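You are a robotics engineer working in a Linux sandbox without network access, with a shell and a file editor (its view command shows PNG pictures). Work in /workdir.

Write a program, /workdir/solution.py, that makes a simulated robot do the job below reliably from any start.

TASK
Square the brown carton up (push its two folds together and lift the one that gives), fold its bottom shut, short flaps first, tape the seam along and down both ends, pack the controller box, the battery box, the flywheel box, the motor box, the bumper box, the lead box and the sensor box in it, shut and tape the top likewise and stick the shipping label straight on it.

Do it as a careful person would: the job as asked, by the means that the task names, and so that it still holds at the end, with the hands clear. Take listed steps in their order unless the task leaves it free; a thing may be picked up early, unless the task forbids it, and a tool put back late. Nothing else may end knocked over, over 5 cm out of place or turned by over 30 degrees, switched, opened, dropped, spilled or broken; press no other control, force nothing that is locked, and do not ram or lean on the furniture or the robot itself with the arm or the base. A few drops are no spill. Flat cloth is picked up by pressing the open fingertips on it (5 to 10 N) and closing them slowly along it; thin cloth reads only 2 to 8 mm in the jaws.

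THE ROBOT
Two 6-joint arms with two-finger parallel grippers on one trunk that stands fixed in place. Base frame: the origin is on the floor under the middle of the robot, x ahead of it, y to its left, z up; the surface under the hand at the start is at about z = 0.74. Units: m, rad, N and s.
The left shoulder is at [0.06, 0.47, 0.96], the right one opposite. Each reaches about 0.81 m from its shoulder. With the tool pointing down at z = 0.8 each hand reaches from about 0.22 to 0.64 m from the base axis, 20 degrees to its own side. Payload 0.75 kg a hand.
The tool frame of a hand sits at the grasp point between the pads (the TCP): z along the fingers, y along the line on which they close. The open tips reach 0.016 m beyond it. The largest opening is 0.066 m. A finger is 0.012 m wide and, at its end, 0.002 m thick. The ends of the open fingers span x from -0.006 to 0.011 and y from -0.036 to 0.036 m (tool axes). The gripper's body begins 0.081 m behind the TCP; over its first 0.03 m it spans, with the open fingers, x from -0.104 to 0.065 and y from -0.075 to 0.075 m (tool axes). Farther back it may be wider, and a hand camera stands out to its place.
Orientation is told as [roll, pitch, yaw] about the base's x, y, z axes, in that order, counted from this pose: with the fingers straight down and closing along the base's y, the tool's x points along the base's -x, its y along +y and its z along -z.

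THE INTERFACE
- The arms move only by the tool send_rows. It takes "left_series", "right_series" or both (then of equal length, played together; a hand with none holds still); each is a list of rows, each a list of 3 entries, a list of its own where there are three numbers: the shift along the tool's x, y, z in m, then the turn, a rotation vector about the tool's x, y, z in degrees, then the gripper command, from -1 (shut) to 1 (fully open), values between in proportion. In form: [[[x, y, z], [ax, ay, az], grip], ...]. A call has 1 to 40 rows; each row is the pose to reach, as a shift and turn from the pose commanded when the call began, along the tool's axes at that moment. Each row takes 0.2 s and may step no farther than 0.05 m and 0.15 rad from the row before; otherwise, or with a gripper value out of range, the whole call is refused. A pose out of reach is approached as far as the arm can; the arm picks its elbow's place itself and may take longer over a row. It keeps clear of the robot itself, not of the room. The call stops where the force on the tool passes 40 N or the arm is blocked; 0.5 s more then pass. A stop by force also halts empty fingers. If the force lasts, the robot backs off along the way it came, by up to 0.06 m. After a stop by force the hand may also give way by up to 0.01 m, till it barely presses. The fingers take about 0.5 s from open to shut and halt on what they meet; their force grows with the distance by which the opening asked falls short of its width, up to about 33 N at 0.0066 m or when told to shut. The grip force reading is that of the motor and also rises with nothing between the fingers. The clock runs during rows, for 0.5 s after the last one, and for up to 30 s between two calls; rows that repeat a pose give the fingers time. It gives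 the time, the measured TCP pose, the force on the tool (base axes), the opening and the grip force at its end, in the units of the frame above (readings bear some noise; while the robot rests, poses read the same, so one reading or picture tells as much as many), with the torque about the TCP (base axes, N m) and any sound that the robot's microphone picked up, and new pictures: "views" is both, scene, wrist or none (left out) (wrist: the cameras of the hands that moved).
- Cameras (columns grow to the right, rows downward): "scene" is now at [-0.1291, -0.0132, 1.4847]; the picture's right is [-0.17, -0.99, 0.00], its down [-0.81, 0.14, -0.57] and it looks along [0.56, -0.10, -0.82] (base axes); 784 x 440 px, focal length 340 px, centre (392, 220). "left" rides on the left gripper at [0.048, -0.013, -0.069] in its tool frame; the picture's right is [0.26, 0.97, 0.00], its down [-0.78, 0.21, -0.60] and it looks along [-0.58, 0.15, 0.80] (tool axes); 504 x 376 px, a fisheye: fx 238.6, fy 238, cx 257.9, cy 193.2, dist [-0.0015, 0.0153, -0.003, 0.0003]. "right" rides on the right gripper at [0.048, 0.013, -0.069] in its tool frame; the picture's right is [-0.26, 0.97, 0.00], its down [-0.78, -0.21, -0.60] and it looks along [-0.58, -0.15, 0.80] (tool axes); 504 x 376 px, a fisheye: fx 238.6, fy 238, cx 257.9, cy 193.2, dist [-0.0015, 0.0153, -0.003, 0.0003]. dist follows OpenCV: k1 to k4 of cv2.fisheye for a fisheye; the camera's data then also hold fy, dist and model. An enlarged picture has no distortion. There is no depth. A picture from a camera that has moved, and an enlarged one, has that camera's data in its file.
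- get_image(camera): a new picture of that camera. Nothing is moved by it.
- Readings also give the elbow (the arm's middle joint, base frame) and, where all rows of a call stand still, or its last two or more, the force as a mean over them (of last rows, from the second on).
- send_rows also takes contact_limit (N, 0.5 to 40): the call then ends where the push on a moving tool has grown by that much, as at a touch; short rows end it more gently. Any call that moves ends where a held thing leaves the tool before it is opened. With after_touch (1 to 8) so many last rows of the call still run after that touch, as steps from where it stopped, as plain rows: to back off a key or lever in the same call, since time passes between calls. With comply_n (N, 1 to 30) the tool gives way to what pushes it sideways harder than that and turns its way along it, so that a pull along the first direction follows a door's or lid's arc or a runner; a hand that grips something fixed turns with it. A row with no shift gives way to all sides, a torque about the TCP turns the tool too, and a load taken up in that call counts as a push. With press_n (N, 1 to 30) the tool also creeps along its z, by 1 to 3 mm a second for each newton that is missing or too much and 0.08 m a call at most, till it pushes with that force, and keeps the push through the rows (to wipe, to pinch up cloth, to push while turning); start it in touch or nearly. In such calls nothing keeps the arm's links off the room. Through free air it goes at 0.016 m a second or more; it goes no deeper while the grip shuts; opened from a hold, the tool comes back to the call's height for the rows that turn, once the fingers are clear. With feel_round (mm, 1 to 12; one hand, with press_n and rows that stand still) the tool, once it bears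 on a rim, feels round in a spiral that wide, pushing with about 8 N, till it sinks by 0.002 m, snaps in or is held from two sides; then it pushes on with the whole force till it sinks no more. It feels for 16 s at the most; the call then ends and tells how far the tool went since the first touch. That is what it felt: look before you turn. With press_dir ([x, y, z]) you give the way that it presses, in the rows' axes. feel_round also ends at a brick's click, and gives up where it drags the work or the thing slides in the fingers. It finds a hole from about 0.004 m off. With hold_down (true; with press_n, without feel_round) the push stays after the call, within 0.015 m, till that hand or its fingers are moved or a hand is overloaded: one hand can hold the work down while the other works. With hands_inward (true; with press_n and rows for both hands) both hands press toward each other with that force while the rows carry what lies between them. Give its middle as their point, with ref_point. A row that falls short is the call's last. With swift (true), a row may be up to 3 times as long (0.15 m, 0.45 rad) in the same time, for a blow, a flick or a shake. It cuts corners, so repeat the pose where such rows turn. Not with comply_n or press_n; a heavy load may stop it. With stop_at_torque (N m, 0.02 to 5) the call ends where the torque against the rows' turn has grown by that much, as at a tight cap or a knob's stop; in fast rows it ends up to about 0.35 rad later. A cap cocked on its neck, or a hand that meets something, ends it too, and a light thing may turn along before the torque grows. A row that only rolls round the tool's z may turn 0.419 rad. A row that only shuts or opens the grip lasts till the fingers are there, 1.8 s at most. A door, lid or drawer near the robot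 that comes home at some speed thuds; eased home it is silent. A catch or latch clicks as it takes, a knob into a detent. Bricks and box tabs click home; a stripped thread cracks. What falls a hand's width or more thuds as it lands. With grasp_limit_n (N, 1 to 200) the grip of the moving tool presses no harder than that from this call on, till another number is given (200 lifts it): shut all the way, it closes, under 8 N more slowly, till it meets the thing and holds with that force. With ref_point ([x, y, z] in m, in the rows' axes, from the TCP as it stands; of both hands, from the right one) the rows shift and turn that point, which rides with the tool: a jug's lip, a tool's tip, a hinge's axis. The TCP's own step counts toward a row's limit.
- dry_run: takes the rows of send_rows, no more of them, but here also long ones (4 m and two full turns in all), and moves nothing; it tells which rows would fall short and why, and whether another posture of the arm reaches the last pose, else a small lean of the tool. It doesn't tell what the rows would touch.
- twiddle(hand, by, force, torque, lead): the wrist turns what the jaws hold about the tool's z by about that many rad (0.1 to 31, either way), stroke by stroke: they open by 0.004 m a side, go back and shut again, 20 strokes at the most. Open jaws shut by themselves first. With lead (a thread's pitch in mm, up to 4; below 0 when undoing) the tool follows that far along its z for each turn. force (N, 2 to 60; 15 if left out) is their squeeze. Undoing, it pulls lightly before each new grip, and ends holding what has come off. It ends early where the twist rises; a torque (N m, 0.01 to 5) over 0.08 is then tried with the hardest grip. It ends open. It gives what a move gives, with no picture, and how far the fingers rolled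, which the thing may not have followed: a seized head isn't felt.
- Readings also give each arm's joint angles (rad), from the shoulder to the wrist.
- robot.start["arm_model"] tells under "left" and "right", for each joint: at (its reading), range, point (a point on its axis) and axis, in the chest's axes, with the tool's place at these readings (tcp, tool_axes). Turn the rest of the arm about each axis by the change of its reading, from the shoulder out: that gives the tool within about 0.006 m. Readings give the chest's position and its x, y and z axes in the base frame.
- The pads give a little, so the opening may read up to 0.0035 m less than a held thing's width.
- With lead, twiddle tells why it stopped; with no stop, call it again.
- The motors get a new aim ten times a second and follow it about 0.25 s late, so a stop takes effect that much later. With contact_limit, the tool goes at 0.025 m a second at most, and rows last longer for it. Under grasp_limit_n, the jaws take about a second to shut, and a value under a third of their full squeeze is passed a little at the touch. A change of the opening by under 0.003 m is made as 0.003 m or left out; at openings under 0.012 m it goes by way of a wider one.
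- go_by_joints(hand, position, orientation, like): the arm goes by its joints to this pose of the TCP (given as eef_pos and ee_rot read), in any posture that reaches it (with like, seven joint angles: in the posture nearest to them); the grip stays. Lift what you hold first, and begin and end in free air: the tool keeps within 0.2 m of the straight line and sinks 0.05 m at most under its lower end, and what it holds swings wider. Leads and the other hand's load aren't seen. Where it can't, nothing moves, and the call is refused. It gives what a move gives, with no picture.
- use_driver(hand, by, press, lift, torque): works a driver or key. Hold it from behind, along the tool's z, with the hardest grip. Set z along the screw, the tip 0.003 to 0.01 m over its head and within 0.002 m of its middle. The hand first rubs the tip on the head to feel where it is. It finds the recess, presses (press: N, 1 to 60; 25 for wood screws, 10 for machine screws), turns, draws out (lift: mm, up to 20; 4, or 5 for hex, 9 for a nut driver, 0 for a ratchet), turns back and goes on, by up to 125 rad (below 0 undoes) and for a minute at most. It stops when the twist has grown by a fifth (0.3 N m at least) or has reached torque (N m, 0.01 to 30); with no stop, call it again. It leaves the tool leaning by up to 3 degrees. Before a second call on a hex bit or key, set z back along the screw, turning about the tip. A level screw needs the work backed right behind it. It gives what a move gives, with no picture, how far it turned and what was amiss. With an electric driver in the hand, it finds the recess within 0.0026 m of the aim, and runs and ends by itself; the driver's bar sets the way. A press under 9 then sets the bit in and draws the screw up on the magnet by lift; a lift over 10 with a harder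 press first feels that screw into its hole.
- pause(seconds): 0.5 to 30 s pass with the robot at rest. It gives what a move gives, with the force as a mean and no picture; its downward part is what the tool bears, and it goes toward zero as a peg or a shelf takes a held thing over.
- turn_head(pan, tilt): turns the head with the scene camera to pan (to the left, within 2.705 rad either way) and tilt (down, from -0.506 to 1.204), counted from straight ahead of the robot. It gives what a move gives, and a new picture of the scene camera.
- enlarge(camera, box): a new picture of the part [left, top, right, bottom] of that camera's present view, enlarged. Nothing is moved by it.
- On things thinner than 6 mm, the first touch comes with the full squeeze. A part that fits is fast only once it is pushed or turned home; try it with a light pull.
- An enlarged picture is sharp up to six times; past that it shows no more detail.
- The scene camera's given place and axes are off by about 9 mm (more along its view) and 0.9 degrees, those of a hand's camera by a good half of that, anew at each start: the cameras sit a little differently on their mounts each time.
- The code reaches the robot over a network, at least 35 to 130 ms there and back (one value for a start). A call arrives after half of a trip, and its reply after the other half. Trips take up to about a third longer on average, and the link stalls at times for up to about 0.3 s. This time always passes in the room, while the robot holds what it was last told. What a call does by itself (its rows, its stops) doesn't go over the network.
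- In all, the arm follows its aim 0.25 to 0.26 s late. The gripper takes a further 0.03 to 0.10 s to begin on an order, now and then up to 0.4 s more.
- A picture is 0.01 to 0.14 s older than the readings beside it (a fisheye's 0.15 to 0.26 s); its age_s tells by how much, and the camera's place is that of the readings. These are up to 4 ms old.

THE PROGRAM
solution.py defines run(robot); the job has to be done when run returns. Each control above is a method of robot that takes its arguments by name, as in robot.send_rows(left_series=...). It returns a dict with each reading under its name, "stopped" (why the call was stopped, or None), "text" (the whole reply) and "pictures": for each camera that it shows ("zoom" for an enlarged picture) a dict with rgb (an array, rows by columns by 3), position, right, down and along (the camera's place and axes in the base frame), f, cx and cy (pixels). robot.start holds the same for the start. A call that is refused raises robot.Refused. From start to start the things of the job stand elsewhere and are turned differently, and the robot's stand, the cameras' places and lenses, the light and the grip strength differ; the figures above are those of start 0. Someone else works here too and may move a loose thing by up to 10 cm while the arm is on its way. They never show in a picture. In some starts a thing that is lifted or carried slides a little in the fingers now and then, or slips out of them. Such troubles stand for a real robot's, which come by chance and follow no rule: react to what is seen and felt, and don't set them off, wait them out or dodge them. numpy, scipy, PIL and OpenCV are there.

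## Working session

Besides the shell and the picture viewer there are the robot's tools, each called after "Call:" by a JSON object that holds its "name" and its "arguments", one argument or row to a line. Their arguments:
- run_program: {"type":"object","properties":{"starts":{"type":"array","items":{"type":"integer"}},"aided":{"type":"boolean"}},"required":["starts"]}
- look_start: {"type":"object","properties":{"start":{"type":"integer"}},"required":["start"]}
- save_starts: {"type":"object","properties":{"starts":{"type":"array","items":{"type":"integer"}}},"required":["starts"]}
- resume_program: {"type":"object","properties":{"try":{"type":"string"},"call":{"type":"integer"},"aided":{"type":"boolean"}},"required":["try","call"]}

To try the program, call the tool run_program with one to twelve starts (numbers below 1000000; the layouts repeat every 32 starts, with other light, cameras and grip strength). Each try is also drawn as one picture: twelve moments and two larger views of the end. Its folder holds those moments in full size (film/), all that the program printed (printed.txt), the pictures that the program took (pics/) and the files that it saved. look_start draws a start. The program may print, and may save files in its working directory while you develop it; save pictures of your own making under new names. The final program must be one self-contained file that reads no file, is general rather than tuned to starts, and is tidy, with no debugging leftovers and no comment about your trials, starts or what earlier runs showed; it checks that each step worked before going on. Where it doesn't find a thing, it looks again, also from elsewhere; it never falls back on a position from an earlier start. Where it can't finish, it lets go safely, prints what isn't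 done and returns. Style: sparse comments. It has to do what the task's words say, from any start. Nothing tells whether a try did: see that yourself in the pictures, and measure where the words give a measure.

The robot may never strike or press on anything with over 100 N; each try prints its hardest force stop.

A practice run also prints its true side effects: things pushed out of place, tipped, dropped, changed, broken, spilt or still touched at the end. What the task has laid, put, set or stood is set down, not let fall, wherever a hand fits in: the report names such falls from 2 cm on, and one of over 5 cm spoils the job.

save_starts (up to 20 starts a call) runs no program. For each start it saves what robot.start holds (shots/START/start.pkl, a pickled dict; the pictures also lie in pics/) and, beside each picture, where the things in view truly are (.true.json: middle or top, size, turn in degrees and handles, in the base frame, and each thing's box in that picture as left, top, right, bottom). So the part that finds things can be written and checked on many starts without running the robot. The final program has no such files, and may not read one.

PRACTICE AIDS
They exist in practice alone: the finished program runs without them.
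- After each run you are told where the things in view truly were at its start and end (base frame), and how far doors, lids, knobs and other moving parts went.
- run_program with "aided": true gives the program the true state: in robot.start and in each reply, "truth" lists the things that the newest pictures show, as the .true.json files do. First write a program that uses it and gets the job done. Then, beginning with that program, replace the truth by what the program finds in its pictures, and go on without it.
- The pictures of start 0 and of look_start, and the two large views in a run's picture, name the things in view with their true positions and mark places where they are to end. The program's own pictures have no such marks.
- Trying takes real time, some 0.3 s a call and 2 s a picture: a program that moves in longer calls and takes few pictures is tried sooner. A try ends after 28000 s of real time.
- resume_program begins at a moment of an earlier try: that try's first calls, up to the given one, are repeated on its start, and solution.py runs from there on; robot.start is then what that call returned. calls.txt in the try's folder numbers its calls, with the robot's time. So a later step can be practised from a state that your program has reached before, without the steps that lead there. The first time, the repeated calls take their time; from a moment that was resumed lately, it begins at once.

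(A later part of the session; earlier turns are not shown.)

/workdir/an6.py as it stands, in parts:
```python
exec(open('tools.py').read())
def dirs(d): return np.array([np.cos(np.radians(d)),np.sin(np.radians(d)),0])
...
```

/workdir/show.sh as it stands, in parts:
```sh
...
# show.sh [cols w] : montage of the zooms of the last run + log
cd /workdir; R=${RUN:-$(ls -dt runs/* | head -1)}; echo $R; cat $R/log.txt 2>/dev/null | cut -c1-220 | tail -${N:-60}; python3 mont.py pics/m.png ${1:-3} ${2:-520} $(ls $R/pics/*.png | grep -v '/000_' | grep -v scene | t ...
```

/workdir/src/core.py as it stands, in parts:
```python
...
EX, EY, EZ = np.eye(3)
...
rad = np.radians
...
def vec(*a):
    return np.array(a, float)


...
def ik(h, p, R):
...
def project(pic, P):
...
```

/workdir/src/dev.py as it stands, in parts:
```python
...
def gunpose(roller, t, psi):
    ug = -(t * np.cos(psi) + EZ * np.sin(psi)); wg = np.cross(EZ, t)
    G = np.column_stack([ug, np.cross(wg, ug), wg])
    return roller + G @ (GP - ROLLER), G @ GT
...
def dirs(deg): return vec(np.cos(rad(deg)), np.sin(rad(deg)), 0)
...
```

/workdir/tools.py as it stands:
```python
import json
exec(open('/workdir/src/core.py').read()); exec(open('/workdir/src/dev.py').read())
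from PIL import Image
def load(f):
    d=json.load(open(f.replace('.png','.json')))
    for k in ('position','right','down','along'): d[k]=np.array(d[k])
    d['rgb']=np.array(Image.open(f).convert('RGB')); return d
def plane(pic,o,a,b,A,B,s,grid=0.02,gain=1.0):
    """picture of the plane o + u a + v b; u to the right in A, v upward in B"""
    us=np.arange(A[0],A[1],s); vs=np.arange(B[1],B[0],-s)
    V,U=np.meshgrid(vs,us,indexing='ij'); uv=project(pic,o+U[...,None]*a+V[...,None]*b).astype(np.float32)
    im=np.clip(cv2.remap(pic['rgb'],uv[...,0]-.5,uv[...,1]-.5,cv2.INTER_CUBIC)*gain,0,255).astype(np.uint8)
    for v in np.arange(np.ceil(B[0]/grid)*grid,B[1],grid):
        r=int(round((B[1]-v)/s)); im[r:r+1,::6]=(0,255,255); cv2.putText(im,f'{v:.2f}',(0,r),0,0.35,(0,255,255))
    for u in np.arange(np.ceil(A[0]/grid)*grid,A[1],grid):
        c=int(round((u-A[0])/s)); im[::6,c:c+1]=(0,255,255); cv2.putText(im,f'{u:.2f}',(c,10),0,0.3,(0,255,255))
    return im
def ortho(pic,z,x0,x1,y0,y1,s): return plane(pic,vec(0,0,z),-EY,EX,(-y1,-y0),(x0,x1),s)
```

```bash
cd /workdir; cat > an7.py <<'E'
exec(open('an4.py').read().split('if __name__')[0])
for top in (.931,.845):
  for (x,y,d) in ((.38,-.12,140),(.38,-.12,155)):
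    c=vec(x,y,0); t=dirs(d); print(top,x,y,d)
    for s,z,psi in ((-.134,-.04,140),(-.134,0,110),(-.12,.012,90),(-.1,.012,60),(-.1,.012,30),(0,.012,120),(0,.012,90),(0,.012,60),(0,.012,30),(.12,.012,120),(.12,.012,90),(.12,.012,60),(.12,.012,35),(.13,0,18),(.11,-.01,18)):
        S=ik('right',*gunpose(c+s*t+(top+z)*EZ,t,rad(psi)))
        print('   ',s,z,psi,np.degrees(S[0]).round(0) if S else None)
E
python3 an7.py
```

```text
0.931 0.38 -0.12 140
    -0.134 -0.04 140 [ -3.  40.  68.  71.  76. 132.]
    -0.134 0 110 [  7.  15.  80.  54.  60. 130.]
    -0.12 0.012 90 [ 21.   0.  90.  34.  44. 136.]
    -0.1 0.012 60 [  51.   -8.  104.  -36.   31. -173.]
    -0.1 0.012 30 [  73.    2.  113.  -88.   51. -136.]
    0 0.012 120 [ 17.   5.  97.  60.  53. 135.]
    0 0.012 90 [ 40.  -7.  99.  14.  35. 162.]
    0 0.012 60 [  68.   -5.  101.  -51.   43. -152.]
    0 0.012 30 [  86.   11.  102.  -81.   64. -138.]
    0.12 0.012 120 [ 34.  -5. 108.  56.  37. 145.]
    0.12 0.012 90 [  61.   -7.   99.  -16.   36. -160.]
    0.12 0.012 60 [  85.    5.   89.  -56.   58. -141.]
    0.12 0.012 35 [  97.   22.   81.  -73.   74. -143.]
    0.13 0 18 [ 101.   36.   74.  -82.   83. -146.]
    0.11 -0.01 18 [ 100.   34.   80.  -83.   81. -142.]
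0.931 0.38 -0.12 155
    -0.134 -0.04 140 None
    -0.134 0 110 [ 10.  33.  51.  53.  76. 132.]
    -0.12 0.012 90 [ 20.  12.  75.  43.  57. 122.]
    -0.1 0.012 60 [ 43.  -8. 104.   4.  24. 140.]
    -0.1 0.012 30 [  67.   -6.  123.  -99.   33. -132.]
    0 0.012 120 [ 17.  17.  80.  60.  68. 131.]
    0 0.012 90 [ 34.  -3.  94.  36.  45. 133.]
    0 0.012 60 [  62.  -12.  108.  -31.   29. -179.]
    0 0.012 30 [  85.   -3.  119.  -89.   49. -135.]
    0.12 0.012 120 [ 30.   2. 100.  61.  54. 133.]
    0.12 0.012 90 [ 54. -11. 103.  16.  36. 160.]
    0.12 0.012 60 [  84.   -9.  105.  -52.   44. -151.]
    0.12 0.012 35 [ 101.    4.  106.  -78.   62. -138.]
    0.13 0 18 [ 108.   18.  105.  -88.   74. -134.]
    0.11 -0.01 18 [ 106.   17.  109.  -90.   72. -131.]
0.845 0.38 -0.12 140
    -0.134 -0.04 140 [ -3.  47.  72.  74.  73. 121.]
    -0.134 0 110 [  7.  18.  91.  62.  52. 114.]
    -0.12 0.012 90 [ 21.   3. 104.  48.  32. 119.]
    -0.1 0.012 60 [  51.   -4.  117.  -63.   20. -143.]
    -0.1 0.012 30 [  73.   11.  120. -100.   53. -116.]
    0 0.012 120 [ 17.  10. 107.  72.  46. 116.]
    0 0.012 90 [ 40.  -4. 113.  25.  20. 150.]
    0 0.012 60 [  68.   -1.  113.  -68.   35. -130.]
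    0 0.012 30 [  86.   19.  108.  -88.   63. -122.]
    0.12 0.012 120 [ 34.   2. 118.  79.  31. 118.]
    0.12 0.012 90 [  61.   -4.  113.  -27.   20. -148.]
    0.12 0.012 60 [  85.    9.  101.  -66.   51. -124.]
    0.12 0.012 35 [  97.   27.   89.  -77.   71. -129.]
    0.13 0 18 [ 101.   44.   78.  -83.   81. -134.]
    0.11 -0.01 18 [ 100.   42.   83.  -85.   80. -131.]
0.845 0.38 -0.12 155
    -0.134 -0.04 140 None
    -0.134 0 110 [ 10.  34.  66.  58.  67. 118.]
    -0.12 0.012 90 [ 20.  13.  90.  52.  47. 107.]
    -0.1 0.012 60 [ 43.  -4. 117.  12.   8. 132.]
    -0.1 0.012 30 [  67.    4.  130. -123.   40. -104.]
    0 0.012 120 [ 17.  21.  90.  66.  61. 116.]
    0 0.012 90 [ 34.  -0. 108.  50.  33. 115.]
    0 0.012 60 [  62.   -8.  121.  -60.   16. -148.]
    0 0.012 30 [  85.    7.  126. -104.   51. -113.]
    0.12 0.012 120 [ 30.   7. 111.  73.  48. 114.]
    0.12 0.012 90 [ 54.  -8. 117.  28.  20. 147.]
    0.12 0.012 60 [  84.   -5.  118.  -69.   35. -128.]
    0.12 0.012 35 [ 101.   12.  114.  -86.   60. -120.]
    0.13 0 18 [ 108.   29.  108.  -92.   74. -120.]
    0.11 -0.01 18 [ 106.   28.  111.  -94.   73. -116.]
```

```bash
cd /workdir
cat > an5.py <<'E'
exec(open('tools.py').read())
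ims=[]
for s in range(16):
    p=load(f'shots/{s}/pics/000_scene.png'); im=ortho(p,.75,.15,.80,-.62,.50,.0025).copy()
    im=cv2.remap(p['rgb'],*[a.astype(np.float32) for a in np.moveaxis(project(p,np.stack(list(np.meshgrid(np.arange(.8,.15,-.0025),np.arange(.5,-.62,-.0025),indexing='ij'))+[np.full((260,448),.75)],-1))-.5,-1,0)],cv2.INTER_LINEAR)
    px=lambda P:(int((.5-P[1])/.0025),int((.8-P[0])/.0025))
    c=vec(.38,-.12,0);t=dirs(140);w=dirs(230)
    cv2.polylines(im,[np.array([px(c+a*.124*t+b*.089*w) for a,b in((1,1),(1,-1),(-1,-1),(-1,1))])],True,(0,255,255),1)
    d=json.load(open(f'shots/{s}/pics/000_scene.true.json')); d=d if isinstance(d,list) else d['things']
    for k in d:
        if k['name'].endswith('box') or 'label' in k['name']:
            a=dirs(k['yaw']);b=dirs(k['yaw']+90);cc=np.array(k['centre'])
            cv2.polylines(im,[np.array([px(cc+i*k['size'][0]/2*a+j*k['size'][1]/2*b) for i,j in((1,1),(1,-1),(-1,-1),(-1,1))])],True,(0,255,0),1)
    cv2.putText(im,str(s),(5,20),0,.7,(255,255,0),2); ims.append(im)
Image.fromarray(np.vstack([np.hstack(ims[i:i+4]) for i in range(0,16,4)])).save('pics/m.png')
E
python3 an5.py
```

```text
Traceback (most recent call last):
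  File "/workdir/an5.py", line 5, in <module>
    im=cv2.remap(p['rgb'],*[a.astype(np.float32) for a in np.moveaxis(project(p,np.stack(list(np.meshgrid(np.arange(.8,.15,-.0025),np.arange(.5,-.62,-.0025),indexing='ij'))+[np.full((260,448),.75)],-1))-.5,-1,0)],cv2.INTER_LINEAR)
                                                                                ~~~~~~~~^^^^^^^^^^^^^^^^^^^^^^^^^^^^^^^^^^^^^^^^^^^^^^^^^^^^^^^^^^^^^^^^^^^^^^^^^^^^^^^^^^^^^^^^^^^^^^^^^^^^^^^^^^^^^^^^^
ValueError: all input arrays must have the same shape
```

View /workdir/pics/m.png

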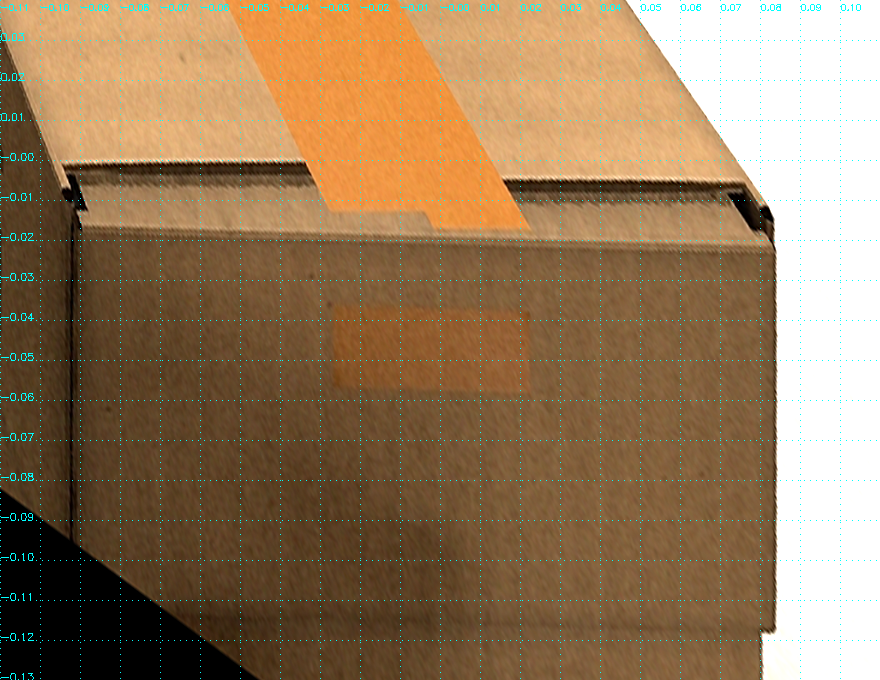

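```bash
cd /workdir; sed -i '/im=cv2.remap/d; s/im=ortho(p,.75,.15,.80,-.62,.50,.0025).copy()/im=plane(p,vec(0,0,.75),-EY,EX,(-.5,.62),(.15,.8),.0025,grid=5).copy()/' an5.py; python3 an5.py
```

```text
(no output)
```

View /workdir/pics/m.png

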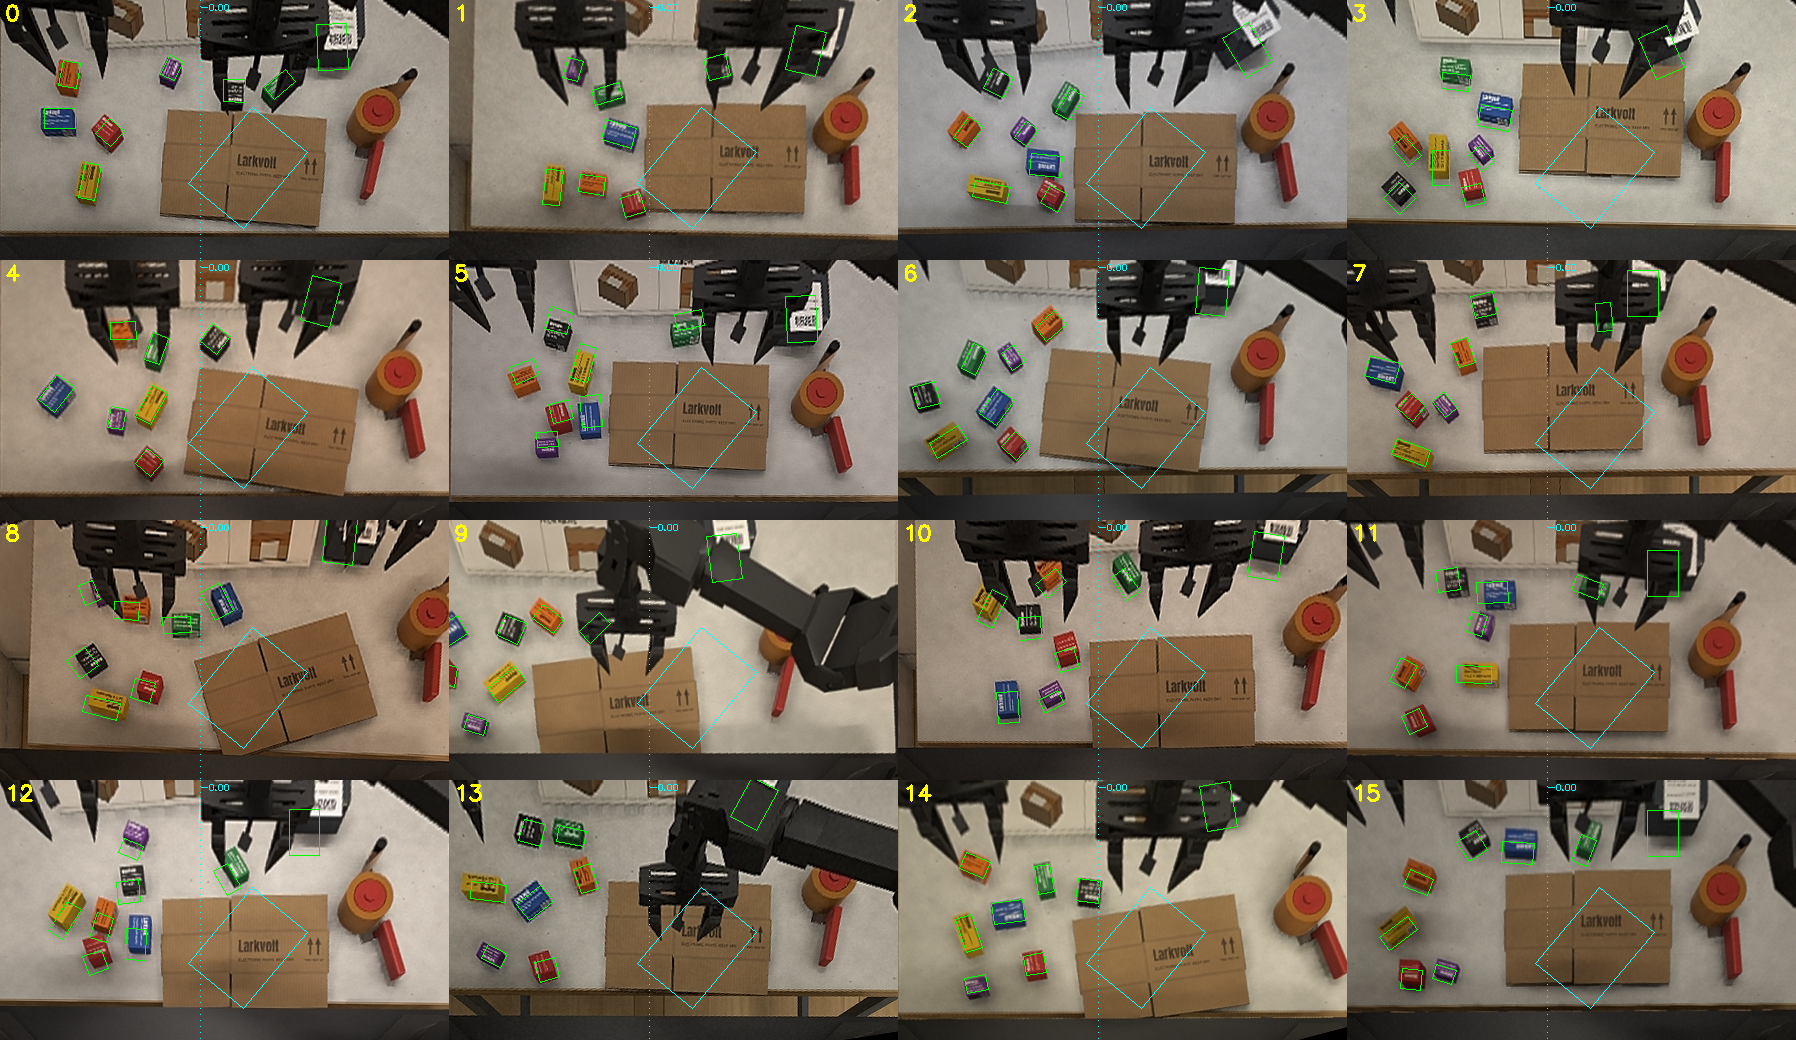

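```bash
cd /workdir; ls; ls exp runs | head -100; cat mk.sh show.sh
```

```text
an1.py
an2.py
an3.py
an4.py
an5.py
an6.py
an7.py
exp
fake.py
mk.sh
mont.py
pics
runs
shots
show.sh
solution.py
src
start0
tools.py
exp:
e1.py
e10.py
e11.py
e12.py
e13.py
e14.py
e15.py
e16.py
e16b.py
e17.py
e18.py
e19.py
e2.py
e20.py
e21.py
e22.py
e23.py
e24.py
e25.py
e26.py
e27.py
e28.py
e3.py
e4.py
e5.py
e6.py
e7.py
e8.py
e9.py

runs:
002_start0
003_start0
004_start0
005_start0
006_start0
006_start3
006_start7
007_start0
008_start0
009_start0
010_start0
011_start0
012_start0
013_start0
014_start0
015_start0
016_start0
017_start0
018_start0
019_start0
020_start0
021_start0
022_start0
023_start0
024_start0
025_start0
026_start0
027_start0
028_start0
029_start0
030_start0
031_start0
032_start0
033_start0
034_start0
035_start0
036_start0
037_start0
038_start0
039_start0
040_start0
041_start0
042_start0
043_start0
044_start0
045_start0
046_start0
047_start0
#!/bin/bash
cd /workdir; cat src/core.py src/dev.py "$@" > solution.py
if [ -n "$RESUME" ]; then python3 -c "
import pickle;b=open('$RESUME','rb').read();open('solution.py','a').write('\nSTATE = %r\n'%b);print('resume at call',pickle.loads(b)['n'])"; fi
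python3 fake.py
#!/bin/bash
# show.sh [cols w] : montage of the zooms of the last run + log
cd /workdir; R=${RUN:-$(ls -dt runs/* | head -1)}; echo $R; cat $R/log.txt 2>/dev/null | cut -c1-220 | tail -${N:-60}; python3 mont.py pics/m.png ${1:-3} ${2:-520} $(ls $R/pics/*.png | grep -v '/000_' | grep -v scene | tail -${M:-12})
```

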